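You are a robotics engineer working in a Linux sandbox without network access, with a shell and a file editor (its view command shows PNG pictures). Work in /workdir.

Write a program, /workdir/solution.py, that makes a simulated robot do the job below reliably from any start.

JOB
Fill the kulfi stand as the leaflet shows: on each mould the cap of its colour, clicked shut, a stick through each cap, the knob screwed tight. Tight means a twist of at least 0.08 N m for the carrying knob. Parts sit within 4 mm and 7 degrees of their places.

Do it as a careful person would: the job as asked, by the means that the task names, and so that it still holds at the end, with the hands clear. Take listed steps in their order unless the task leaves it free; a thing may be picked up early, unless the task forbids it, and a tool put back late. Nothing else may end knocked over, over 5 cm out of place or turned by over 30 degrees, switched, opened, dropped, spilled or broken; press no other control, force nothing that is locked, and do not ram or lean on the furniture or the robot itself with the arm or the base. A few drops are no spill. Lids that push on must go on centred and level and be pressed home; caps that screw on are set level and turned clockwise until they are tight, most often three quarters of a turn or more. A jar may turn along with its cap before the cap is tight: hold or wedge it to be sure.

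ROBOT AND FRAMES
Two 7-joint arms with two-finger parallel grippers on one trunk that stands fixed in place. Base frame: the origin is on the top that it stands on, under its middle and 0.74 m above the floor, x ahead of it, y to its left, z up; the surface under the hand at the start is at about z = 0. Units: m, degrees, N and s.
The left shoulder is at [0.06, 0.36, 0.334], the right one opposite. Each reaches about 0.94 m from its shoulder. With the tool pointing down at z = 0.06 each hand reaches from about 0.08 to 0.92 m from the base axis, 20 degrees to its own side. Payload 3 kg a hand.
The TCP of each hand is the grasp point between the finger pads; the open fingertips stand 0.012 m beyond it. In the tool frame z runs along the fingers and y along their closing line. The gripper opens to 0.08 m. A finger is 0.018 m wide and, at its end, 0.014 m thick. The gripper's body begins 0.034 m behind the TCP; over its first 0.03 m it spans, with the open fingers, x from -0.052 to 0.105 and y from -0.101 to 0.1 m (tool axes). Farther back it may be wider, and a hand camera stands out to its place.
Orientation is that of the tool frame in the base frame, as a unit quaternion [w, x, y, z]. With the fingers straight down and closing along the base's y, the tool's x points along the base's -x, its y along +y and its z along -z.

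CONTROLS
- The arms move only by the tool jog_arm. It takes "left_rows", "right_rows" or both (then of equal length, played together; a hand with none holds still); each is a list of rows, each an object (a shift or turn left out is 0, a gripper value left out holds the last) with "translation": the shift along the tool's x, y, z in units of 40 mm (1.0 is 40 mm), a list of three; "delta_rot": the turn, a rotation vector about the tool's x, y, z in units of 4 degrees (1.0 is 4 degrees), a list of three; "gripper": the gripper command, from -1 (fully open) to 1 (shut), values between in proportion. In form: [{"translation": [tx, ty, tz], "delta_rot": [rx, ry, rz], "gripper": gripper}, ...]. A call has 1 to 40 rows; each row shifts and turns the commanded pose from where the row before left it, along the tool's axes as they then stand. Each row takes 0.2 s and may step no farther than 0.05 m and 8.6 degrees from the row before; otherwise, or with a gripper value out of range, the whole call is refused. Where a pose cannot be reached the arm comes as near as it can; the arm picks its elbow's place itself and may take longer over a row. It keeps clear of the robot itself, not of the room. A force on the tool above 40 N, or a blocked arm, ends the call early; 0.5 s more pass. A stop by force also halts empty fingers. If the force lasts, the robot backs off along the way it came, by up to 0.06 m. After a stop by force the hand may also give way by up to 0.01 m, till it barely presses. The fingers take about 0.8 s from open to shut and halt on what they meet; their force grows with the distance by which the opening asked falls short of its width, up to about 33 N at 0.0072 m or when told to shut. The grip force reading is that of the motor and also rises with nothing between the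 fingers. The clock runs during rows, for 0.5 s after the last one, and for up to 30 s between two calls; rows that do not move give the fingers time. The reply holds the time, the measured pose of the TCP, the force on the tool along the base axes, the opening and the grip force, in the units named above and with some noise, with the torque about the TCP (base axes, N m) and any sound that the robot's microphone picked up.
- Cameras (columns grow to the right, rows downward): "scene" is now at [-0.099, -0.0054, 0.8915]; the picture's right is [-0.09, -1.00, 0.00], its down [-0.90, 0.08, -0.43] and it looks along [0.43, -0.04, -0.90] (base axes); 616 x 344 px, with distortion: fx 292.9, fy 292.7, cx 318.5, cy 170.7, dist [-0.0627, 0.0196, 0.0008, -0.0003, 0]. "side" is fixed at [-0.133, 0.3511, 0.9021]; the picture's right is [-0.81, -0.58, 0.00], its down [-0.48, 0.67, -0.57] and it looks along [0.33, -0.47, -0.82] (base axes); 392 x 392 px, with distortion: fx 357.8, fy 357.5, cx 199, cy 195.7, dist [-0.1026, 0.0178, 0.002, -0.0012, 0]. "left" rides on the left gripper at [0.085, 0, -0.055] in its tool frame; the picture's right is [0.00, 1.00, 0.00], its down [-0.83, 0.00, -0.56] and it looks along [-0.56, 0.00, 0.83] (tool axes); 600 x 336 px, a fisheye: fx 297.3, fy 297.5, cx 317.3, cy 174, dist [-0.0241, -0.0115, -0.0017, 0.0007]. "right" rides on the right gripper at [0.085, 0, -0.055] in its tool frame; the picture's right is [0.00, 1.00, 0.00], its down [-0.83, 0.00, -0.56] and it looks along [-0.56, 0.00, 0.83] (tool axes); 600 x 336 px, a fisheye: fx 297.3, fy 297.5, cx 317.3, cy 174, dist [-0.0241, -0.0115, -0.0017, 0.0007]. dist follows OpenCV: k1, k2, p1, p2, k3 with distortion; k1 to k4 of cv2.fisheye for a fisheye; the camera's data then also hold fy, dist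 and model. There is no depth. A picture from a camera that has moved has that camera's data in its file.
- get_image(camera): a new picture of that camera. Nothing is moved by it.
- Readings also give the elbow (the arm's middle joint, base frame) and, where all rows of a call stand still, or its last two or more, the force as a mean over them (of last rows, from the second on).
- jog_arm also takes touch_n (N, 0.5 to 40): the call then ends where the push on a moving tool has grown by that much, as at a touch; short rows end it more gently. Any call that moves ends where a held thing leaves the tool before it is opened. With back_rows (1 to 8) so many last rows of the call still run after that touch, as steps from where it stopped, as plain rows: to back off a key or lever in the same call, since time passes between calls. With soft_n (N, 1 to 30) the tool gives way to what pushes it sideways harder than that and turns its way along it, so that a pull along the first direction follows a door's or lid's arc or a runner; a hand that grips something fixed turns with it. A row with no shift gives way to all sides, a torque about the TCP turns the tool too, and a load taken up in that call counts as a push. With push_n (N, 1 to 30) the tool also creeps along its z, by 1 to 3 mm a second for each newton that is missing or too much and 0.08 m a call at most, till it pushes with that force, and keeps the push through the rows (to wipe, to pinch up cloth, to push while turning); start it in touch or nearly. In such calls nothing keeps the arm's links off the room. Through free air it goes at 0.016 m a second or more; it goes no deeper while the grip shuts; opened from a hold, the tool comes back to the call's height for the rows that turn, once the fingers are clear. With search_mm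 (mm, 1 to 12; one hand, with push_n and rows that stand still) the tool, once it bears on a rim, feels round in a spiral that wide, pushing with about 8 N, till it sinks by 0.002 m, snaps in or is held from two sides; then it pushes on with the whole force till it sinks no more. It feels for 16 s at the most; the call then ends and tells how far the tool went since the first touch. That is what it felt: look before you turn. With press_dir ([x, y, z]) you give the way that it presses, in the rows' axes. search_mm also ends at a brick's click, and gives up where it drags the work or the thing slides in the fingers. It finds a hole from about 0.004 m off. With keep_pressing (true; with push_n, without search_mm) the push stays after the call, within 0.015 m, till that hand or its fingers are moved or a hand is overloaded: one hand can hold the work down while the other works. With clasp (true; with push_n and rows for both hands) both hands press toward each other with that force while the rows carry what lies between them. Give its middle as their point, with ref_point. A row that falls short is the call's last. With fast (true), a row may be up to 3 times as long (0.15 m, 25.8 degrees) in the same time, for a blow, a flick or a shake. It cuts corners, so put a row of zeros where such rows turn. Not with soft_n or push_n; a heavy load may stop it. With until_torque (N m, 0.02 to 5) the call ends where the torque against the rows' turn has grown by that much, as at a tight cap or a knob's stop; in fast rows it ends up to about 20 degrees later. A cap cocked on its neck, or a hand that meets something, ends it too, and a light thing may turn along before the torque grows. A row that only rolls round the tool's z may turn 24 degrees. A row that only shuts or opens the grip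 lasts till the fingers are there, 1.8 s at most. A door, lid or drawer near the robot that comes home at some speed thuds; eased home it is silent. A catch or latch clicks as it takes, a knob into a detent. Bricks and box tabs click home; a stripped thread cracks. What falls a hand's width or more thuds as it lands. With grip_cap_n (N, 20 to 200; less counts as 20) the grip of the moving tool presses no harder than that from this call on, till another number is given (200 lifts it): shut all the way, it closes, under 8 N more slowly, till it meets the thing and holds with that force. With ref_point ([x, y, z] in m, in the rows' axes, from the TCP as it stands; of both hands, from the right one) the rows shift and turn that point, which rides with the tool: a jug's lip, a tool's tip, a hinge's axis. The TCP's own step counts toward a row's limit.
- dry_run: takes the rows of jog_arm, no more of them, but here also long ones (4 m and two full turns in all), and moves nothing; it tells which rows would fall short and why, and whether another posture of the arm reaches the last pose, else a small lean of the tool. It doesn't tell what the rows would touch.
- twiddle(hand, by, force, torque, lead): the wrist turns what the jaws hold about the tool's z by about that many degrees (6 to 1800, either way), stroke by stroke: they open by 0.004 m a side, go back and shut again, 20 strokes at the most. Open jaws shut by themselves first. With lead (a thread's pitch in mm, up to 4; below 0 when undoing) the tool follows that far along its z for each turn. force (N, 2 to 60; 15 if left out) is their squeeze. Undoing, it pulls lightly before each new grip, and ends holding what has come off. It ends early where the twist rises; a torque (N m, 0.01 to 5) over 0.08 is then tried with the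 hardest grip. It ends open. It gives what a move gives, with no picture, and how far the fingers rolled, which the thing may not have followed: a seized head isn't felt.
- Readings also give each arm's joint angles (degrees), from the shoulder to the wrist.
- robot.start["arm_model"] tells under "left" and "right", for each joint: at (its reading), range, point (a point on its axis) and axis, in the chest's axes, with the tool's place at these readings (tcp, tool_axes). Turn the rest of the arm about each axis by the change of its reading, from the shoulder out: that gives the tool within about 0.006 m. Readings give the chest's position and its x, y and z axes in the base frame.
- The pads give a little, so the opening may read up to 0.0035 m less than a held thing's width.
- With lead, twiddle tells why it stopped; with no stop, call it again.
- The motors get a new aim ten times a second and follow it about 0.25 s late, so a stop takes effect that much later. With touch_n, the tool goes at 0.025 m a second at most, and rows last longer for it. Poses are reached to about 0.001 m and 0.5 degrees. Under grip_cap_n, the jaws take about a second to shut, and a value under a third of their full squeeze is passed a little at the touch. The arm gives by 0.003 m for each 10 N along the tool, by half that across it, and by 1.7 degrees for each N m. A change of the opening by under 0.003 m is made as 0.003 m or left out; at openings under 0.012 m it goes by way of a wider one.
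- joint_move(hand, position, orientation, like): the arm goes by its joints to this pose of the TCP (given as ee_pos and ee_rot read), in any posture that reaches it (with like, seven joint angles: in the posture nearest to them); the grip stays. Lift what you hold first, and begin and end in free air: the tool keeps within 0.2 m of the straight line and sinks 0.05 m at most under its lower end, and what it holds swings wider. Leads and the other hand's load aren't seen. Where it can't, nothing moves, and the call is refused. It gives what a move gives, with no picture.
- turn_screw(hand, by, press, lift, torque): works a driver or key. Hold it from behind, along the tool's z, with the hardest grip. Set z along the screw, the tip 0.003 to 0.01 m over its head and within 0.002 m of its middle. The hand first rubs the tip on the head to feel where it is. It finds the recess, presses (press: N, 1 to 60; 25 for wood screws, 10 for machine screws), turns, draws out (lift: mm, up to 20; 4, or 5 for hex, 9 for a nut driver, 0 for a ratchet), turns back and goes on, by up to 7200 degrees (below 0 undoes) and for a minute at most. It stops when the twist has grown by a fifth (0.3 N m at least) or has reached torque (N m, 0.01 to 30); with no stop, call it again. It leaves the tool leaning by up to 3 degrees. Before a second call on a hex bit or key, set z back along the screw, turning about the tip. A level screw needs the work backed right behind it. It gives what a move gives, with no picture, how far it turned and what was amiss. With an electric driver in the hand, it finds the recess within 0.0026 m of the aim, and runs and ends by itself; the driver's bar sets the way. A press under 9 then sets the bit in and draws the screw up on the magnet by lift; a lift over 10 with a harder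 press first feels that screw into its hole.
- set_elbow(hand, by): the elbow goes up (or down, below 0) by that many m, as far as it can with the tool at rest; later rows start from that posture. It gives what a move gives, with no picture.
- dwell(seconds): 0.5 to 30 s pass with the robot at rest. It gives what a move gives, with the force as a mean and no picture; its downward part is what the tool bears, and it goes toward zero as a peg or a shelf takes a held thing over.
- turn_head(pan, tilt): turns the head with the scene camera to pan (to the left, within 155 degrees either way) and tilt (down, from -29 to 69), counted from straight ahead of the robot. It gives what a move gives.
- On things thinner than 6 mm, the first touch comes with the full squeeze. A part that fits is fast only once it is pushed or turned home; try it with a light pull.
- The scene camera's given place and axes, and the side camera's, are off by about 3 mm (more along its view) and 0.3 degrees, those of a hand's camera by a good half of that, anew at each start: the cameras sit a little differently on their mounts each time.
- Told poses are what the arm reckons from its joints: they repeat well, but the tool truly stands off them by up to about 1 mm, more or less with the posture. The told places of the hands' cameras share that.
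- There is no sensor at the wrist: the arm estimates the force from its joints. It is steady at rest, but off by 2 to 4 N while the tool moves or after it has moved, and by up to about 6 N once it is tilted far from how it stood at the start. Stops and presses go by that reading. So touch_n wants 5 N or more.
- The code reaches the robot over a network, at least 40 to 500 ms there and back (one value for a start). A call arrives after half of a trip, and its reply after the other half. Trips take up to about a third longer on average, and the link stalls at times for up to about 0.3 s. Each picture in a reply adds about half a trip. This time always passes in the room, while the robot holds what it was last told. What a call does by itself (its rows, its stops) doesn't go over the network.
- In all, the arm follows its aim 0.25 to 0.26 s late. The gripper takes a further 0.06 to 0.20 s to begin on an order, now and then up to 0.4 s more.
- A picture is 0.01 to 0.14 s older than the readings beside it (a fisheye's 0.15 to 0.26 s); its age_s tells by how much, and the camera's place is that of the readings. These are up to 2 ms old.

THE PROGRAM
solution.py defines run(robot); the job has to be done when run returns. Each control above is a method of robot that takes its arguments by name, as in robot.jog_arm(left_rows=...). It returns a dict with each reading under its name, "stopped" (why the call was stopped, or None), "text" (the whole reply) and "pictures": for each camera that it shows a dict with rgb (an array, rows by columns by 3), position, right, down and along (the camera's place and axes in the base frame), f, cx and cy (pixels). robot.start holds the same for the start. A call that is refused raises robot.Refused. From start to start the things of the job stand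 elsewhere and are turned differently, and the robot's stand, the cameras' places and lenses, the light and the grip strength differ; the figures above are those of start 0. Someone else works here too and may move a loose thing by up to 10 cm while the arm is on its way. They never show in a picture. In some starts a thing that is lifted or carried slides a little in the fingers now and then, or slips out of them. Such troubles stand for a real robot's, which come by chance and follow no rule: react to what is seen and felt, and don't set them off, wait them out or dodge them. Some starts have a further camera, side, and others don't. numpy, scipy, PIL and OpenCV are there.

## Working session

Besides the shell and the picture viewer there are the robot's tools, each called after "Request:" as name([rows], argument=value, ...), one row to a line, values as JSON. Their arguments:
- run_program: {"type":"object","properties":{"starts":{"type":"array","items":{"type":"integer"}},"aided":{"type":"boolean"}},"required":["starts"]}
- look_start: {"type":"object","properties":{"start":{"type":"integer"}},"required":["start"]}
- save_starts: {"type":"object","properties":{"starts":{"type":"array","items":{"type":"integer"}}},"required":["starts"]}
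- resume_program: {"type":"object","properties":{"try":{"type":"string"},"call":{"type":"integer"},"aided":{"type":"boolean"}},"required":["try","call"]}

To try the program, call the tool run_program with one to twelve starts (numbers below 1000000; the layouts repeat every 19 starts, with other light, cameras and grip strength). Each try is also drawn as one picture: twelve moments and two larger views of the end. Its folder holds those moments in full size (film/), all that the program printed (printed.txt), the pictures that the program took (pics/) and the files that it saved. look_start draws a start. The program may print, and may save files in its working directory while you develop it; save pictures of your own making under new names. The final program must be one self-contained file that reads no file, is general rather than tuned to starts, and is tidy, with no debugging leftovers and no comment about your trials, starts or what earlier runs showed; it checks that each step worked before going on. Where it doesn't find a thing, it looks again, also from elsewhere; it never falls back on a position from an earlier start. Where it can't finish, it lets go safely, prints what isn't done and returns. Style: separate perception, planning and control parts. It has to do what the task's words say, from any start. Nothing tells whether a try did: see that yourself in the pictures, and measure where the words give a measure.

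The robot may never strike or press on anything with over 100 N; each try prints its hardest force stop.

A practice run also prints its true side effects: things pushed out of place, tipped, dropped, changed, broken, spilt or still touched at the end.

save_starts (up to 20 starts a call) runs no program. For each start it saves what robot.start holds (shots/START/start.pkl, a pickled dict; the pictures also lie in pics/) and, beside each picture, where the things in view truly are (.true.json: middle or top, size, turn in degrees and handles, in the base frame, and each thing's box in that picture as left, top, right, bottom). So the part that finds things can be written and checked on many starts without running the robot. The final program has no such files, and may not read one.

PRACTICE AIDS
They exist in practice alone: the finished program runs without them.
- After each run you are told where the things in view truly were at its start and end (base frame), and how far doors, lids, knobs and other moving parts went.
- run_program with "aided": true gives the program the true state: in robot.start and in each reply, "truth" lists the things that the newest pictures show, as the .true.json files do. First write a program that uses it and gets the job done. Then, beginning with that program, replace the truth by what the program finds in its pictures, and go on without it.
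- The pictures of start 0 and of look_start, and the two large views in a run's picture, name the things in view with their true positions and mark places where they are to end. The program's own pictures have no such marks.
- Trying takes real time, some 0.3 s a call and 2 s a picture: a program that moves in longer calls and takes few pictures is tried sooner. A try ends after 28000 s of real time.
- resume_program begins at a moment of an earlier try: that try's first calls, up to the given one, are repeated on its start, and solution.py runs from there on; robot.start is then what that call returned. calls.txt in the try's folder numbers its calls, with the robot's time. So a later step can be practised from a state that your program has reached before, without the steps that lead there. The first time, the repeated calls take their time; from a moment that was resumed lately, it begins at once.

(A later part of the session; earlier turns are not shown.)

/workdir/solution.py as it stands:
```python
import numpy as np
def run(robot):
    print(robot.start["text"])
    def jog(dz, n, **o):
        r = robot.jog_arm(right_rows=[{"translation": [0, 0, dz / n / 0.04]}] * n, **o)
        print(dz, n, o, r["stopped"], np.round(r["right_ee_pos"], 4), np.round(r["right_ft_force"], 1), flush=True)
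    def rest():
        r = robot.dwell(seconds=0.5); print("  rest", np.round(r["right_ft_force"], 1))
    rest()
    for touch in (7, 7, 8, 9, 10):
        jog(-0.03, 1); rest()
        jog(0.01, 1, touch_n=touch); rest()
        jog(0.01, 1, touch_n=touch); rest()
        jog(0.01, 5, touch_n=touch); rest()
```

```bash
cd /workdir; ls; ls dev | tr '\n' ' '; wc -l src/*; cat dev/build.sh; ls runs | tail -15
```

```text
dev
pics
runs
shots
solution.py
src
src_038
src_043
start0
a.png b.png build.sh c1.py c2.py cam.py cap.png cfg.py col.pkl dims.py dims2.py dims3.py e1.py e10.py e11.py e12.py e13.py e14.py e15.py e16.py e2.py e3.py e4.py e5.py e6.py e7.py e8.py e9.py ed.py fall.py final_043.py fing.py fing2.py harness.py k0.png k1.png kin.py knob.png logsheet.py mont.py mont0.png mont12.png mont18.png mont2.py mont6.png mont_left0.png mont_left12.png mont_right0.png mont_right12.png mould.png o1.txt o2.txt par0.pkl pic.py pp.py prof.pkl res61.pkl room.pkl sc205.pkl seg.sh sheet.py sol.py src_029 stick.png sum.py t1.py t10.py t11.py t12.py t13.py t14.py t15.py t16.py t17.py t18.py t19.py t2.py t20.py t21.py t22.py t23.py t24.py t25.py t26.py t27.py t28.py t29.py t3.py t30.py t31.py t32.py t33.py t34.py t35.py t36.py t37.py t38.py t39.py t4.py t40.py t41.py t42.py t43.py t44.py t45.py t46.py t47.py t48.py t49.py t5.py t50.py t51.py t52.py t53.py t54.py t55.py t56.py t57.py t58.py t59.py t6.py t60.py t61.py t62.py t63.py t64.py t65.py t66.py t67.py t68.py t69.py t7.py t70.py t71.py t72.py t73.py t74.py t75.py t76.py t77.py t78.py t79.py t8.py t80.py t81.py t82.py t83.py t84.py t85.py t86.py t87.py t88.py t9.py tab.py tab2.py tr.sh vt.py xlib.py    130 src/a_model.py
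   277 src/b_vision.py
   539 src/c_scene.py
   600 src/d_planning.py
   197 src/e_control.py
   403 src/f_job.py
  2146 total
#!/bin/bash
# usage: build.sh [extra dev files]   (no args: clean final build)
cd /workdir; cat src/[a-z]_*.py "$@" > solution.py; python3 -c "import ast;ast.parse(open('solution.py').read())"
042_start127
042_start130
043_start200
043_start201
043_start202
043_start203
043_start204
043_start205
043_start206
043_start207
043_start208
043_start209
043_start210
043_start211
044_start202
```

```bash
cd /workdir; cat src/d_planning.py
```

```text
# ======================================================================================
# Planning: tool poses, the arms' kinematics, clearances, and the choice of a way
# ======================================================================================
# A pose is [x, y, z, yaw, pitch]: at yaw 0 and pitch 0 the fingers point down and the hand's camera is on
# the robot's side; pitch tips the fingers towards the camera's side.

TRAVEL_HEIGHT = 0.31  # of the TCP, where a hand begins and ends a move by the joints
HOVER_HEIGHT = 0.22   # of the TCP, where an empty hand is clear of all things
CARRY_HEIGHT = 0.185  # of a carried part's foot
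WELL_OVER = 0.085     # how far over its grasp a hand hovers at the least
CLOSE_OVER = 0.04     # how far over its grasp a hand halts for a close look
PITCHES = (0.0, -14.0, 14.0, -20.0, -26.0, 26.0, -38.0, 38.0)  # at which a hand may take a part
OFFER_PITCHES = (0.0, -14.0, 14.0, -24.0, -32.0)               # the same, for a part that it is to offer
SHALLOW = 0.006       # how much higher the fingers may take a lying mould where they are short of room
STEEPEST = 51.0       # of the pitch at which a hand is planned to set a part down
MEETING = np.array([0.36, 0.0, 0.33])  # where one hand offers a part to the other
LIMIT_MARGIN = 4.0    # what a plan keeps from the joints' limits, as the true way differs a little
STRETCHED_ELBOW = 33.0
WIDEST_SWING = 120.0
FARTHEST_BACK = -64.0  # of the shoulder, on a way from one posture to another
BERTH = 0.018
PARKED = np.array([0.0, -25.0, -70.0, 118.0, 0.0, 85.0, -45.0])
NEAREST_LEAFLET = np.array([0.49, 0.0])  # the room is taken to be this tight until the leaflet has been seen
BASE_PLATE = np.array([0.123, 0.14, 0.08])  # how far the hand's corners keep from either arm's foot
HEAD_POLE = (np.array([0.04, 0.0, 0.0]), np.array([-0.1, 0.0, 0.9]), 0.07)


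def turns_about(axis, angles):
    cross = np.cross(np.eye(3), axis)
    angles = np.radians(angles)[..., None, None]
    return np.eye(3) + np.sin(angles) * cross + (1 - np.cos(angles)) * (cross @ cross)


def tool_axes(poses):
    return turns_about(UP, poses[..., 3]) @ np.diag([-1.0, 1.0, -1.0]) @ turns_about([0, 1.0, 0], poses[..., 4])


def pose_of(position, axes):
    return np.r_[position, np.degrees([np.arctan2(-axes[0, 1], axes[1, 1]), np.arctan2(axes[2, 0], -axes[2, 2])])]


def wrap(angle):
    return (angle + 180.0) % 360.0 - 180.0


def at_height(poses, height):
    raised = np.array(poses, float)
    raised[..., 2] = height
    return raised


def lifted(poses, by):
    return at_height(poses, np.asarray(poses)[..., 2] + by)


def backed_off(poses):
    return poses - np.concatenate([0.07 * tool_axes(poses)[..., 2], 0 * poses[..., 3:]], -1)


def way_up(poses, sidestep, height):
    """The corners of the way from a grasp up to the height: straight, or with a step aside close over the grasp."""
    height = np.maximum(height, poses[..., 2] + WELL_OVER)
    if not sidestep.any():
        return [at_height(poses, height)]
    aside = lifted(poses, CLOSE_OVER) + np.r_[sidestep, 0, 0, 0]
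    return [lifted(poses, CLOSE_OVER), aside, at_height(aside, height)]


def distance_to_segment(points, start, end):
    span = end - start
    share = np.clip(((points - start) * span).sum(-1) / (span ** 2).sum(-1), 0, 1)
    return np.linalg.norm(points - start - share[..., None] * span, axis=-1)


def hand_underside(opening):
    """Points on the faces of fingers, gripper body, camera and wrist that can be its lowest, in the tool's axes."""
    def patch(x0, x1, y0, y1, z0, z1):
        x, y = np.meshgrid(np.linspace(x0, x1, 2 + int((x1 - x0) / 0.009)),
                           np.linspace(y0, y1, 2 + int((y1 - y0) / 0.009)))
        return np.stack([x, y, z0 + (z1 - z0) * (y - y0) / (y1 - y0)], -1).reshape(-1, 3)

    pad = opening / 2
    finger = np.vstack([patch(-0.009, 0.009, pad, pad + 0.014, 0.012, 0.012),
                        patch(-0.01, 0.01, pad + 0.014, pad + 0.034, -0.002, -0.022)])
    wrist = [np.r_[0.046 * heading(angle), z] for angle in range(135, 226, 15) for z in (-0.09, -0.11, -0.13, -0.15)]
    return np.vstack([finger, finger * [1, -1, 1], wrist, patch(-0.031, 0.031, -0.101, 0.101, -0.034, -0.034),
                      patch(-0.052, -0.036, -0.03, 0.03, -0.034, -0.034),
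                      patch(0.04, 0.105, -0.035, 0.035, -0.034, -0.034)])


class Space:
    """What stands in the arms' way: the room, and the things of the job as upright columns (x, y, radius, top)."""

    def __init__(self, bodies=(), trays=(), leaflet=None):
        self.trays = trays
        self.columns = [column for body in bodies for column in body.columns()]
        self.origin, self.doubt = (NEAREST_LEAFLET, 0.14) if leaflet is None else (leaflet, 0.04)

    def room_gap(self, points):
        """How far points are from the table, the leaning leaflet, and the wall with its rack and its door frame."""
        x, y, z = np.moveaxis(points - [*self.origin, 0.0], -1, 0)
        leaflet = np.maximum((0.55 * z - x) * 0.87, z - 0.27)
        rack = np.maximum.reduce([-0.15 - x, 0.615 - self.doubt - y, 0.28 - z])
        door_frame = np.maximum(0.05 - x, 0.69 - self.doubt + y)
        return np.minimum.reduce([z, leaflet, 0.17 - x, rack, door_frame])

    def column_gap(self, points):
        gap = np.full(points.shape[:-1], 1.0)
        lowest = points[..., 2].min(initial=1.0)
        for x, y, radius, top in self.columns:
            if top > lowest - 0.12:
                beside = np.hypot(points[..., 0] - x, points[..., 1] - y) - radius
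                gap = np.minimum(gap, np.maximum(beside, points[..., 2] - top))
        return gap

    def hand_gap(self, poses, opening):
        """How much room the hand has at each pose, and on its way straight down to it."""
        underside = hand_underside(opening)
        points = poses[:, None, :3] + underside @ tool_axes(poses).transpose(0, 2, 1)
        floor = points[..., 2] - floor_at(points, self.trays) + np.where(underside[:, 2] > -0.03, 0.014, 0.004)
        rims = [np.maximum(np.abs(tray.beyond_rim(points)) - 0.004, points[..., 2] - TRAY_RIM) for tray in self.trays]
        return np.minimum.reduce([self.column_gap(points), self.room_gap(points + 0.01 * UP), floor, *rims]).min(1)


class Arm:
    """One arm's kinematics, for many postures (joint angles) at once."""

    HAND_CORNERS = np.array([[x, y, z] for z in (-0.04, -0.09) for x, y in
                             ((0.0, -0.085), (0.0, 0.085), (-0.035, 0.0), (0.088, 0.0))] + [[0.0, 0.0, 0.0]])
    NATURAL = np.array([[-100, 100], [-45, 50], [-100, 100], [70, 165], [-150, 150], [-10, 110], [-45, -45]])

    def __init__(self, model, chest):
        self.reference = np.array(model["at"], float)
        self.limits = np.array(model["range"], float)
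        self.limits[[0, 2]] = self.limits[[0, 2]].clip(-WIDEST_SWING, WIDEST_SWING)
        self.limits[3, 0] = STRETCHED_ELBOW
        self.pivots = np.array(model["point"]) + chest
        self.axes = unit(np.array(model["axis"], float))
        self.tcp = np.array(model["tcp"]) + chest
        self.tool = np.array(model["tool_axes"], float).T
        self.base = self.pivots[0]
        self.margin = LIMIT_MARGIN
        self.corners = self.HAND_CORNERS
        self.neighbours = [HEAD_POLE]

    def among(self, capsules, load=None):
        """The same arm beside these capsules of the other one, and with a load (a body in the tool's axes)."""
        arm = copy(self)
        arm.neighbours = [HEAD_POLE, *capsules]
        if load:
            arm.corners = np.insert(self.corners, -1, [load.foot, load.at(load.shape.height)], 0)
        return arm

    def without_margin(self):
        arm = copy(self)
        arm.margin = 0.0
        return arm

    def frames(self, postures):
        """The joints' pivots and axes, the TCP and the tool's axes."""
        rot, shift = np.tile(np.eye(3), (len(postures), 1, 1)), np.zeros((len(postures), 3))
        pivots, axes = [], []
        for pivot, axis, angle in zip(self.pivots, self.axes, (postures - self.reference).T):
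            pivots.append(rot @ pivot + shift)
            axes.append(rot @ axis)
            rot = rot @ turns_about(axis, angle)
            shift = pivots[-1] - rot @ pivot
        return np.stack(pivots, 1), np.stack(axes, 1), rot @ self.tcp + shift, rot @ self.tool

    def reach(self, postures, poses, steps, any_yaw=False):
        """Moves to the poses by least joint motion, as the robot does; gives the postures and what they miss by."""
        wanted = tool_axes(poses)
        for step in range(steps + 1):
            pivots, axes, tcp, tool = self.frames(postures)
            turn = np.cross(tool, wanted, axis=1)
            error = np.hstack([poses[:, :3] - tcp, turn[..., 2] if any_yaw else turn.sum(2) / 2])
            if step == steps:
                upside_down = (tool[..., 2] * wanted[..., 2]).sum(1) < 0
                return postures, np.abs(error).max(1) + upside_down
            jacobian = np.concatenate([np.cross(axes, tcp[:, None] - pivots), axes], 2)
            gram = jacobian.transpose(0, 2, 1) @ jacobian + 2e-5 * np.eye(6)
            change = np.degrees(jacobian @ np.linalg.solve(gram, error[..., None]))[..., 0]
            postures = postures + change / np.maximum(np.abs(change).max(1, keepdims=True) / 20, 1)

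    def way(self, start, end, count):
        """Poses from start to end (left out: the start), bent round the arm's base."""
        def polar(poses):
            flat = poses[..., :2] - self.base[:2]
            return np.concatenate([np.linalg.norm(flat, axis=-1)[..., None],
                                   np.arctan2(flat[..., 1:], flat[..., :1]), poses[..., 2:]], -1)

        share = np.linspace(0, 1, count + 1)[1:].reshape(-1, *[1] * np.ndim(start))
        way = polar(start) + share * (polar(end) - polar(start))
        way[..., :2] = self.base[:2] + way[..., :1] * np.stack([np.cos(way[..., 1]), np.sin(way[..., 1])], -1)
        return way

    def at_ease(self, poses):
        """The poses, pushed a little away from either arm's base where near it, and drawn in where far out."""
        eased = np.array(poses, float)
        for base, far in ((self.base[:2], 0.66), (self.base[:2] * [1, -1], np.inf)):
            radius = np.linalg.norm(poses[..., :2] - base, axis=-1, keepdims=True)
            eased[..., :2] += unit(poses[..., :2] - base) * np.clip(np.clip(radius, 0.34, far) - radius, -0.1, 0.07)
        return eased

    def spheres(self, postures):
        """Spheres that fill the hand, and those that fill the forearm; and the upper arm's capsules."""
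        pivots, axes, tcp, tool = self.frames(postures)
        shoulder, elbow, wrist = (pivots[:, [i]] for i in (0, 3, 5))
        hand = tcp[:, None] + self.corners @ tool.transpose(0, 2, 1)
        links = np.concatenate([elbow, (elbow + wrist) / 2, (elbow + 3 * wrist) / 4, wrist, wrist + 0.06 * axes[:, [5]],
                                wrist - 0.06 * axes[:, [5]], (tcp - 0.18 * tool[..., 2])[:, None]], 1)
        across = 0.065 * axes[:, [1]]
        capsules = [(shoulder * [1, 1, 0], shoulder, 0.075), (shoulder - across, shoulder + across, 0.065),
                    (shoulder, elbow, 0.07)]
        return hand, links, capsules

    def capsules(self, posture):
        """The whole arm in one posture as capsules (start, end, radius) with a berth round them; the last is the hand."""
        hand, links, capsules = self.spheres(posture[None])
        capsules += [(links[0, 0], links[0, 3], 0.08), (links[0, 3], hand[0, -1], 0.11)]
        return [(start, end, radius + BERTH) for start, end, radius in capsules]

    def clearance(self, postures, space):
        """How far hand and forearm stay from the rest of the robot and the room, and the forearm from the things."""
        hand, links, own = self.spheres(postures)
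        gaps = [np.minimum(space.room_gap(links), space.column_gap(links)) - 0.062, space.room_gap(hand[:, 4:8]) - 0.02,
                (np.abs(np.abs(hand) - np.abs(self.base) * [1, 1, 0]) - BASE_PLATE).max(2)]
        for start, end, radius in own + self.neighbours:
            gaps.append(distance_to_segment(hand, start, end) - radius - 0.022)
        for start, end, radius in own[:2] + self.neighbours:
            gaps.append(distance_to_segment(links, start, end) - radius - 0.058)
        return np.concatenate(gaps, 1).min(1)

    def strain(self, postures, space):
        """A cost that grows near the joints' limits and where clearance is short; infinite beyond."""
        gap = self.clearance(postures, space)
        slack = np.minimum(postures - self.limits[:, 0], self.limits[:, 1] - postures).min(1) - self.margin
        return np.where((gap > 0) & (slack > 0), np.exp(-gap.clip(0) / 0.015) + np.exp(-slack.clip(0) / 5), np.inf)

    def follow(self, postures, corners, space):
        """Plays ways from corner to corner (each an array of poses); gives the last postures and the worst strains."""
        postures, worst = postures.copy(), np.zeros(len(postures))
        for start, end in zip(corners, corners[1:]):
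            span = np.abs(end - start).max(0, initial=0) / [0.04, 0.04, 0.04, 15.0, 15.0]
            for poses in self.way(start, end, int(span.max()) + 2):
                live = np.isfinite(worst)
                postures[live], miss = self.reach(postures[live], poses[live], 3)
                strain = np.maximum(worst[live], self.strain(postures[live], space))
                worst[live] = np.where(miss < 0.002, strain, np.inf)
        return postures, worst

    def postures_at(self, poses):
        """A spread of postures for each of the poses, which share their position; and which pose each is for."""
        seeds = np.random.default_rng(1).uniform(*self.NATURAL.T, (240, 7))
        seeds[:120, [2, 4]] *= 0.3
        tipped = np.repeat(poses[:1], len(seeds), 0)
        tipped[:, 3:] = poses[np.arange(len(seeds)) % len(poses), 3:]
        seeds, miss = self.reach(seeds, tipped, 25, any_yaw=True)
        seeds = seeds[(miss < 0.05) & (seeds[:, 3] > 25)]
        seeds = seeds[np.argsort(np.abs(seeds[:, [2, 4]]).sum(1))]
        seeds = seeds[np.sort(np.unique(np.round(seeds[:, [0, 2, 4]] / 22), axis=0, return_index=True)[1])][:60]
        index = np.tile(np.arange(len(poses)), len(seeds))
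        postures = np.repeat(seeds, len(poses), 0)
        _, axes, _, tool = self.frames(postures)
        wanted = tool_axes(poses[index])[..., 1]
        roll = np.arctan2((np.cross(tool[..., 1], wanted) * axes[:, 6]).sum(1), (tool[..., 1] * wanted).sum(1))
        middle = self.limits[6].mean()
        postures[:, 6] = middle + wrap(postures[:, 6] + np.degrees(roll) - middle)
        postures, miss = self.reach(postures, poses[index], 8)
        return postures[miss < 0.001], index[miss < 0.001]


def awkwardness(postures):
    """A small cost for an elbow or a wrist that is swung aside."""
    return (postures[:, 2] / 100) ** 2 + (postures[:, 4] / 200) ** 2

< truncated lines 279-308 >
...ve]], space)
    total[live] += across + down + awkwardness(postures)
    best = total.reshape(-1, each).argmin(1) + np.arange(0, len(total), each)
    return goals[best], total[best]


def plan_approach(hand, arm, poses, costs, sidestep, space, onward):
    """The best plan for coming down to one of the poses; None if there is none.

    onward(postures, poses), if given, tells the cost of what is to follow from there.
    """
    postures, index = arm.postures_at(poses)
    cost = costs[index] + awkwardness(postures) + arm.strain(postures, space)
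    keep = np.argsort(cost)[:min(700, np.isfinite(cost).sum())]
    postures, poses, cost = postures[keep], poses[index[keep]], cost[keep]
    corners = [poses, *way_up(poses, sidestep, HOVER_HEIGHT)]
    corners.append(arm.at_ease(at_height(corners[-1], corners[-1][:, 2].clip(TRAVEL_HEIGHT))))
    entries, strain = arm.follow(postures, corners, space)
    cost = cost + strain
    keep = np.argsort(cost)[:min(300, np.isfinite(cost).sum())]
    if onward and len(keep):
        cost[keep] += onward(postures[keep], poses[keep])
    for i in sorted(keep, key=cost.__getitem__)[:5]:
        if cost[i] < np.inf and plan_travel(arm, PARKED, entries[i], space):
            return Plan(hand, poses[i], sidestep, entries[i], cost[i])
    return None


def plan_travel(arm, start, goal, space, variant=0):
    """Postures, a short hop apart, that take an arm from start to goal high above the work; None if there are none.

    Each variant gives another way.
    """
    def plain(posture):
        """Two untwisted postures that face the same way: one upright, one drawn in."""
        swing = np.clip(posture[0] + 0.8 * posture[2], -80, 60)
        return [np.r_[max(swing, 0), shoulder, min(swing, 0), elbow, 0, 85, posture[6]]
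                for shoulder, elbow in ((-15, 120), (FARTHEST_BACK, 150))]

    def room(postures):
        hand, links, _ = arm.spheres(postures)
        wrist_out = np.linalg.norm((links[:, 3] - arm.base)[:, :2], axis=1)
        return np.minimum.reduce([hand[..., 2].min(1) - 0.215, space.room_gap(hand).min(1) - 0.03,
                                  wrist_out - 0.075, arm.clearance(postures, space)])

    def free(firsts, lasts):
        """Which straight ways have room; next to an end that is short of room they may be so too."""
        way = np.linspace(firsts, lasts, 25)
        away = np.abs(way[..., None, :6] - ends[:, :6]).max(-1)
        least = (room(ends) - 0.002 + 0.001 * (away - 10).clip(0)).min(-1).clip(None, 0)
        return (room(way.reshape(-1, 7)).reshape(least.shape) > least).all(0)

    def length(firsts, lasts):
        return np.linalg.norm((lasts - firsts) * [1, 1, 1, 1, 0.5, 0.5, 0.2], axis=-1)

    ends, random = np.array([start, goal]), np.random.default_rng(variant)
    if not variant and free(ends[:1], ends[1:])[0]:
        return short_hops(arm, ends)
    stops = random.dirichlet([0.3, 0.3, 0.15, 0.4, 0.15, 0.4], 900) @ np.array([*ends, *plain(start), *plain(goal)])
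    stops = np.clip(stops + random.normal(0, 1, (900, 7)) * random.uniform(5, 22, (900, 1)),
                    arm.limits[:, 0] + 8, arm.limits[:, 1] - 8)
    stops[:, 1] = stops[:, 1].clip(FARTHEST_BACK)
    stops = stops[room(stops) > 0]
    firsts, lasts = (np.flatnonzero(free(end, stops)) for end in ends)
    if not len(firsts) or not len(lasts):
        return None
    pairs = np.vstack([np.tile(np.intersect1d(firsts, lasts), (2, 1)).T,
                       np.c_[random.choice(firsts, 4000), random.choice(lasts, 4000)]])
    first, last = stops[pairs.T]
    cost = length(start, first) + length(first, last) + length(last, goal) + 40 * (pairs[:, 0] != pairs[:, 1])
    for batch in np.array_split(np.argsort(cost), 10):
        found = pairs[batch[free(first[batch], last[batch])]]
        if len(found):
            return short_hops(arm, [start, *stops[list(dict.fromkeys(found[0]))], goal])
    return None


def short_hops(arm, route):
    """Divides a route of postures so that on each hop the tool keeps near a straight line."""
    hops = []
    for first, last in zip(route, route[1:]):
        tcp = arm.frames(np.linspace(first, last, 25))[2]
        bow = distance_to_segment(tcp, tcp[0], tcp[-1] + 1e-6).max()
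        sag = min(tcp[0, 2], tcp[-1, 2]) - tcp[:, 2].min()
        hops += list(np.linspace(first, last, int(np.sqrt(max(bow / 0.12, sag / 0.03))) + 2)[1:])
    return hops


def pose_for(grip, foot, yaw, tilt=0.0):
    """The pose at which a part (grip: where it is in the tool's axes) has its foot at that point.

    With a tilt, it has its foot at that height and its middle over the point.
    """
    upright_at = np.degrees(np.arctan2(grip.axis[0], -grip.axis[2]))
    pose = np.array([0.0, 0.0, 0.0, yaw, upright_at - np.copysign(tilt, upright_at)])
    axes = tool_axes(pose)
    pose[:3] = foot - np.r_[axes[:2] @ (grip.middle if tilt else grip.foot), axes[2] @ grip.foot]
    return pose


def grasp_poses(body, height, yaws, pitch, trays):
    """Poses that take a part at that height along it, if the fingertips can go so low; a tipped hand stays higher."""
    cos, sin = heading(abs(pitch))
    x, y, z = point = body.at(height)
    tips = max(z - FINGERTIP, floor_at(point, trays) + 0.1 * body.shape.radius)
    return np.array([[x, y, tips + FINGERTIP * cos + FINGER_WIDTH / 2 * sin, yaw, pitch] for yaw in yaws])


def in_tool(body, pose):
    """A body in the axes of the tool at the pose, once the jaws have shut on it and drawn it to their middle."""
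    axes, plane = tool_axes(pose), np.array([1.0, 0.0, 1.0])
    axis, height = unit(body.axis @ axes * plane), (pose[:3] - body.foot) @ body.axis
    return Body(body.shape, (body.at(height) - pose[:3]) @ axes * plane - height * axis, axis)


def righting(part, poses):
    """From grasps of a mould that leans in its ring: where the jaws are to shut, and where they then have it upright.

    Both moves swing it about the ring, which so stays where it is. For any other part there are no such poses.
    """
    if part.ring is None:
        return []
    across, squared = tool_axes(poses)[..., 1], poses.copy()
    squared[:, :3] += ((part.ring - poses[:, :3]) * across).sum(1, keepdims=True) * across
    foot = at_height(part.ring, CUP.height + 0.005)
    return [squared, np.array([pose_for(in_tool(part.body, pose), foot, pose[3]) for pose in poses])]


@dataclass
class Aim:
    """Where a part's foot is to go, the hand's yaws that may put it there, a cost for each, and the part's tilt."""
    foot: np.ndarray
    yaws: np.ndarray
    costs: np.ndarray
    tilt: float = 0.0

    def poses(self, kind, grip, space):
        """The poses that have the held part there with room for the hand to let go, and their costs."""
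        poses = np.array([pose_for(grip, self.foot, wrap(yaw), self.tilt) for yaw in self.yaws])
        roomy = space.hand_gap(poses, kind.opening) > 0.002
        return poses[roomy], self.costs[roomy]


def aim_at_rest(place, fallen=None):
    """For a part that is to stand at the place, or to lie there as that fallen body does."""
    aim = Aim(place, np.arange(0.0, 360.0, 36.0), np.zeros(10))
    if fallen:
        aim.foot, aim.tilt = at_height(place, resting(fallen.shape, fallen.tilt, 0.0).foot[2]), fallen.tilt
    return aim


def aim_at_home(kind, colour, scene):
    """At a ring the hand keeps its camera outside, where the post is not in its way."""
    foot = scene.home(kind, colour).foot
    if kind is KNOBS:
        return aim_at_rest(foot)
    aside = np.array([0.0, -12.0, 12.0] + [-45.0, 45.0] * (kind is STICKS))
    return Aim(foot, scene.stand.bearing(colour) + 180 + aside, np.sqrt(np.abs(aside) / 130))


def carry_height(kind):
    """Where the TCP is when a held part clears all that stands on the table."""
    return CARRY_HEIGHT + kind.grasp


def waiting_height(kind):
    """Where a held part's foot waits over its place; a stick's end waits where it shows against the plain cap."""
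    return kind.ledges[0] + (0.028 if kind is STICKS else 0.014)


def sidesteps_for(arm, part, space):
    """No step aside; and for a part near an arm's base, where it is cramped, also a step away from that."""
    body = part.body
    base = min(arm.base[:2], arm.base[:2] * [1, -1], key=lambda base: np.linalg.norm(body.foot[:2] - base))
    step = 0.07 * unit(body.foot[:2] - base)
    swept = np.vstack([body.ring(0.0, body.shape.radius) + np.r_[share * step, CLOSE_OVER] for share in (0.5, 1)])
    if part.ring is None and np.linalg.norm(body.foot[:2] - base) < 0.32 and space.column_gap(swept).min() > 0.005:
        return [np.zeros(2), step]
    return [np.zeros(2)]


def grasps_for(part, to_offer):
    """The ways to take a part, as (height, shallow, yaws, pitch); one that is to be offered keeps its top free."""
    kind, body = part.kind, part.body
    if part.ring is not None:
        fans = np.arange(-190.0, 170.0, 10.0).reshape(-1, 3)
    elif FALLEN < body.tilt < UPSIDE_DOWN:
        fans = [body.bearing + turn + np.array([-5.0, 0.0, 5.0]) for turn in ([0] if to_offer else [0, 180])]
    else:
        fans = [np.arange(-185.0, 175.0, 5.0)]
    handles = kind.handles if abs(body.tilt - max(kind.tilts)) < 25 else ()
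    if to_offer:
        return [(height, 0.0, fans[0], pitch) for height in handles for pitch in OFFER_PITCHES]
    holds = [(kind.grasp, 0.0)]
    if kind is MOULDS and handles:
        holds += [(height, SHALLOW) for height in (kind.grasp, *handles[::2])]
    return [(*hold, yaws, pitch) for hold in holds for yaws in fans for pitch in PITCHES]


def roomiest(part, poses, sidestep, space):
    """Of every three grasp poses the roomiest, if the hand can come down to it; and how much room it has there."""
    passed = [poses] + [lifted(poses, CLOSE_OVER) + np.r_[share * sidestep, 0, 0, 0]
                        for share in (0.3, 0.6, 1) if sidestep.any()]
    gaps = np.min([space.hand_gap(each, part.kind.opening) for each in passed + righting(part, poses)], 0)
    best = (gaps.reshape(-1, 3) + [0, 0.001, 0]).argmax(1) + np.arange(0, len(poses), 3)
    best = best[gaps[best] >= 0.004]
    return poses[best], gaps[best]


def carrying_costs(arm, part, sidestep, ends, costs, space):
    """A function that tells for grasps (postures and poses) what it costs to take the part on to one of the ends."""
    def onward(postures, starts):
        corners = [starts, *righting(part, starts)]
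        corners += way_up(corners[-1], sidestep, carry_height(part.kind))
        postures, lift = arm.follow(postures, corners, space)
        return lift + plan_carries(arm, postures, corners[-1], ends, costs, space)[1]

    return onward


def plan_pick(arms, space, part, aim, bias, to_offer=False):
    """The best plan for taking a part so that this hand, or with to_offer the other one, can bring it to the aim.

    bias(hand, pitch) gives a cost to begin with. Gives None if there is no such plan.
    """
    kind, body = part.kind, part.body
    options = [(bias(hand, pitch) + abs(pitch) / 10 + 0.7 * sidestep.any() + 2 * shallow / SHALLOW,
                hand, sidestep, height, shallow, yaws, pitch)
               for hand in arms for sidestep in sidesteps_for(arms[hand], part, space)
               for height, shallow, yaws, pitch in grasps_for(part, to_offer)]
    best = None
    for extra, hand, sidestep, height, shallow, yaws, pitch in sorted(options, key=lambda option: option[0]):
        if best and best.cost < extra + 1.2:
            break
        poses = lifted(grasp_poses(body, height, yaws, pitch, space.trays), shallow)
        poses, gaps = roomiest(part, poses, sidestep, space)
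        if not len(poses) or in_tool(body, poses[0]).contains(hand_underside(kind.opening), -0.002).any():
            continue
        onward = None
        if not to_offer:
            ends, costs = aim.poses(kind, in_tool(body, poses[0]), space)
            if not len(ends) or abs(ends[0, 4]) > STEEPEST:
                continue
            onward = carrying_costs(arms[hand], part, sidestep, ends, costs, space)
        plan = plan_approach(hand, arms[hand], poses, extra + 2 * np.exp(-gaps / 0.008), sidestep, space, onward)
        if plan is None or best and best.cost <= plan.cost:
            continue
        if not to_offer or plan_handover(arms, hand, replace(part, body=in_tool(body, plan.pose)), aim, space):
            best = replace(plan, height=height, shallow=shallow)
    return best


def plan_handover(arms, hand, held, aim, space):
    """A posture in which a hand offers its part upright, and a plan for the other to take it; None if there is none.

    The taker's fingers lie across the giver's, but on a mould, where they would meet its palm, alongside them.
    """
    giver, taker, kind, grip, still = arms[hand], arms[OTHER[hand]], held.kind, held.body, np.zeros(2)
    pitch = pose_for(grip, MEETING, 0.0)[4]
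    place = MEETING + 0.12 * UP * (abs(pitch) > 135)
    offers = np.array([[*place, -np.sign(giver.base[1]) * turn, pitch] for turn in np.arange(30.0, 151.0, 20.0)])
    postures, index = giver.postures_at(offers)
    costs = giver.follow(postures, [offers[index], backed_off(offers[index])], space)[1] + awkwardness(postures)
    options = []
    for i in np.argsort(costs)[:min(12, np.isfinite(costs).sum())]:
        offer = offers[index[i]]
        body = grip.moved((tool_axes(offer), offer[:3]))
        poses = grasp_poses(body, kind.grasp, offer[3] + np.array([180] if kind is MOULDS else [90, 270]), 0.0, [])
        onward = carrying_costs(taker, held, still, *aim.poses(kind, in_tool(body, poses[0]), space), space)
        plan = plan_approach(OTHER[hand], taker.among(giver.capsules(postures[i])[:-1]), poses, np.zeros(2), still,
                             space, lambda *grasps: onward(*grasps).clip(None, 5.0))
        if plan and plan_travel(giver, PARKED, postures[i], space):
            options.append((costs[i] + plan.cost, postures[i], replace(plan, height=kind.grasp)))
    return min(options, key=lambda option: option[0])[1:] if options else None


def lookout(plan, point):
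    """The highest pose on a plan's way down from which the hand's camera has the point well inside its picture."""
    top = way_up(plan.pose, plan.sidestep, HOVER_HEIGHT)[-1]
    for height in np.linspace(top[2], plan.pose[2] + CLOSE_OVER, 8):
        pose = at_height(top, height)
        right, down, along = CAMERA_AXES @ ((point - pose[:3]) @ tool_axes(pose) - CAMERA_MOUNT)
        if abs(down) < 0.42 * along and abs(right) < 0.9 * along:
            break
    return pose


def plan_view(arm, place, space):
    """A posture with the hand at the place and its camera looking about straight down; None if there is none."""
    poses = np.array([[*place, yaw, 29.0] for yaw in (0.0, -20.0, 20.0)])
    postures, index = arm.postures_at(poses)
    cost = arm.strain(postures, space) + awkwardness(postures) + (index > 0) if len(index) else [np.inf]
    return postures[np.argmin(cost)] if np.isfinite(cost).any() else None
```

```bash
cd /workdir; sed -n 275,312p src/d_planning.py; cat src/a_model.py
```

```text
def awkwardness(postures):
    """A small cost for an elbow or a wrist that is swung aside."""
    return (postures[:, 2] / 100) ** 2 + (postures[:, 4] / 200) ** 2


@dataclass
class Plan:
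    """How one hand gets to a pose: the posture to travel to, and what that and all that follows costs."""
    hand: str
    pose: np.ndarray
    sidestep: np.ndarray
    posture: np.ndarray
    cost: float
    height: float = 0.0   # at which it takes the part
    shallow: float = 0.0  # how far over the part's axis the TCP stays


def plan_carries(arm, postures, starts, ends, costs, space):
    """For each start, the best of the end poses to go over to and sink to.

    Gives those poses, with the yaw unwrapped the way the hand is to turn, and the ways' costs.
    """
    each = 2 * len(ends)
    postures, starts = np.repeat(postures, each, 0), np.repeat(starts, each, 0)
    goals = np.tile(np.repeat(ends, 2, 0), (len(starts) // each, 1))
    turn = wrap(goals[:, 3] - starts[:, 3])
    turn[1::2] -= 360 * np.sign(turn[1::2] + 1e-9)
    goals[:, 3] = starts[:, 3] + turn
    over = at_height(goals, starts[:, 2])
    total = np.tile(np.repeat(costs, 2), len(starts) // each) + np.abs(turn) / 500
    live = np.abs(turn) < 290
    total[~live] = np.inf
    postures, across = arm.follow(postures[live], [starts[live], over[live]], space)
    postures, down = arm.follow(postures, [over[live], goals[live]], space)
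    total[live] += across + down + awkwardness(postures)
    best = total.reshape(-1, each).argmin(1) + np.arange(0, len(total), each)
    return goals[best], total[best]

"""Fills the kulfi stand as its leaflet shows: moulds, caps, knob, sticks.

The parts of this file: the model of the things, perception, planning, control, and the job.
Lengths are in metres and angles in degrees; places are in the base frame unless told otherwise.
"""
from collections import Counter
from contextlib import suppress
from copy import copy
from dataclasses import dataclass, replace

import cv2
import numpy as np
from scipy.optimize import linear_sum_assignment
from scipy.spatial.transform import Rotation

# ======================================================================================
# Model: the things of the job and the hand
# ======================================================================================

HANDS = ("left", "right")
OTHER = {"left": "right", "right": "left"}
UP = np.array([0.0, 0.0, 1.0])
FINGERTIP = 0.012  # how far the fingers reach beyond the TCP
FINGER_WIDTH = 0.018
FALLEN, UPSIDE_DOWN = 10.0, 155.0  # the tilts from which a part counts as such

# The leaflet's view from above, counter-clockwise from the ring at the front.
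COLOURS = ("yellow", "green", "pink", "white", "purple")


@dataclass(frozen=True)
class Shape:
    """A round solid, as (height, radius) pairs measured from its foot."""
    outline: tuple            # its outer profile, from the bottom up
    circles: tuple            # the rims and colour borders that show in a picture
    flanks: tuple = ()        # the pieces of the outline whose sides show as straight edges
    bore: tuple = (1.0, 0.0)  # hollow from this height up, within this radius

    @property
    def height(self):
        return self.outline[-1][0]

    @property
    def radius(self):
        return max(r for _, r in self.outline)

    def width_at(self, height):
        """What the jaws read when they hold it at that height."""
        return 2 * np.interp(height + np.linspace(-0.008, 0.008, 9), *zip(*self.outline)).max() - 0.0005


MOULD = Shape(outline=((0.0, 0.0125), (0.051, 0.0188), (0.071, 0.021), (0.088, 0.021)),
              circles=((0.088, 0.021), (0.071, 0.021), (0.051, 0.0188), (0.0, 0.0125)),
              flanks=(0, 1, 2), bore=(0.075, 0.0203))
CAP = Shape(outline=((0.0, 0.025), (0.013, 0.025), (0.0131, 0.008), (0.023, 0.008)),
            circles=((0.0, 0.025), (0.0, 0.0218), (0.013, 0.025), (0.023, 0.008), (0.0131, 0.008), (0.021, 0.0035)),
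            flanks=(0, 2), bore=(0.0, 0.0))
KNOB = Shape(outline=((0.0, 0.0076), (0.0155, 0.0076), (0.0203, 0.0164), (0.030, 0.0164), (0.0315, 0.013)),
             circles=((0.0, 0.0076), (0.0203, 0.0165), (0.0305, 0.016)), flanks=(0, 1, 2))
STICK = Shape(outline=((0.0, 0.003), (0.14, 0.003)), circles=((0.0, 0.003), (0.14, 0.003)), flanks=(0,))
STICK_SIDES = replace(STICK, circles=())
STICK_BEVEL = 0.001
HOLDER = Shape(outline=((0.0, 0.01), (0.029, 0.01)), circles=((0.0, 0.01), (0.029, 0.01)), flanks=(0,))
DISC = Shape(outline=((0.0, 0.092), (0.009, 0.092)), circles=((0.0, 0.092), (0.009, 0.092)))
RING = Shape(outline=((0.046, 0.0214), (0.054, 0.0214)),
             circles=((0.046, 0.0214), (0.054, 0.0214), (0.046, 0.0178)), bore=(0.0, 0.0178))
CUP = Shape(outline=((0.009, 0.016), (0.017, 0.016)), circles=((0.017, 0.016), (0.017, 0.0137)), bore=(0.0, 0.0137))
POST = Shape(outline=((0.009, 0.006), (0.135, 0.006), (0.1351, 0.003), (0.147, 0.003)),
             circles=((0.135, 0.006), (0.147, 0.003)), flanks=(0, 2))
RING_CIRCLE, RING_LEVEL = 0.064, 0.05  # where the rings' middles are: how far from the post, and how high
TRAY_SIZE = np.array([0.315, 0.296])
TRAY_FLOOR, TRAY_RIM = 0.004, 0.012
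LEAFLET_WIDTH = 0.44


@dataclass(frozen=True, eq=False)
class Patch:
    """Circles round a part's axis on which it shows its colour, and how that looks against the fingers' grey."""
    heights: tuple
    radius: float
    tints: dict           # by colour: log(red / green) and log(yellow / blue)
    lightness: tuple      # the least and the most, as the log of a ratio
    glossy: bool = False  # whether a lamp's gloss can hide the colour


KULFI = Patch((0.088,), 0.008, lightness=(-0.4, 1.0), glossy=True,
              tints={"yellow": (0.18, 0.88), "green": (-0.11, 0.40), "pink": (0.30, 0.10),
                     "white": (0.07, 0.15), "purple": (0.28, -0.20)})
PLASTIC = Patch((0.013,), 0.017, lightness=(-0.6, 1.0),
                tints={"yellow": (0.23, 1.25), "green": (-0.52, 0.32), "pink": (0.59, 0.08),
                       "white": (0.03, 0.05), "purple": (0.43, -0.42)})
BLACK = Patch((0.030,), 0.008, lightness=(-3.0, -0.6), glossy=True, tints={"black": (0.0, 0.0)})
BAMBOO = Patch(tuple(np.linspace(0.05, 0.13, 9)), 0.0, lightness=(-0.8, 1.0), tints={"bamboo": (0.2, 0.5)})


@dataclass(frozen=True, eq=False)
class Kind:
    """What the parts of one kind share. Heights are measured from the part's foot."""
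    name: str
    shape: Shape
    rim: tuple       # (height, radius) of the circle by which it is found from above
    top: Patch       # its colour when it stands
    side: Patch      # its colour when it has fallen
    tilts: tuple     # the tilts at which it comes to rest when it falls
    grasp: float     # where the TCP is when it is held
    handles: tuple   # where the TCP may be when it is held for the other hand to take
    opening: float   # how far the jaws open round it
    seat: float      # how high its foot stands above the table when it is home
    short: float     # how far short of that it may rest when it has just been set on
    ledges: tuple    # the heights above the table of the rims that its foot must pass, from the top down


MOULDS = Kind("mould", MOULD, rim=(0.088, 0.021), top=KULFI, side=replace(PLASTIC, heights=(0.061,), radius=0.02),
              tilts=(83,), grasp=0.079, handles=(0.04, 0.028, 0.016), opening=0.064,
              seat=0.012, short=0.003, ledges=(0.054, 0.017))
CAPS = Kind("cap", CAP, rim=(0.013, 0.025), top=PLASTIC, side=replace(PLASTIC, heights=(0.007,), radius=0.013),
            tilts=(29, 180), grasp=0.0145, handles=(0.0,), opening=0.068,
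            seat=0.090, short=0.005, ledges=(0.100,))
KNOBS = Kind("knob", KNOB, rim=(0.028, 0.016), top=BLACK, side=replace(BLACK, heights=(0.023,), radius=0.007),
             tilts=(62, 180), grasp=0.0245, handles=(0.003,), opening=0.054,
             seat=0.135, short=0.009, ledges=(0.147,))
STICKS = Kind("stick", STICK, rim=(0.029, 0.01), top=BAMBOO, side=BAMBOO,
              tilts=(90,), grasp=0.131, handles=(0.06, 0.04, 0.02), opening=0.028,
              seat=0.016, short=0.006, ledges=(0.113,))
KINDS = (MOULDS, CAPS, KNOBS, STICKS)
BELOW = {CAPS: MOULDS, STICKS: CAPS}

# The job's steps in the leaflet's order: a kind of part, and the colour of its place.
STEPS = ([(MOULDS, colour) for colour in COLOURS] + [(CAPS, colour) for colour in COLOURS] + [(KNOBS, "black")]
         + [(STICKS, colour) for colour in COLOURS])
```

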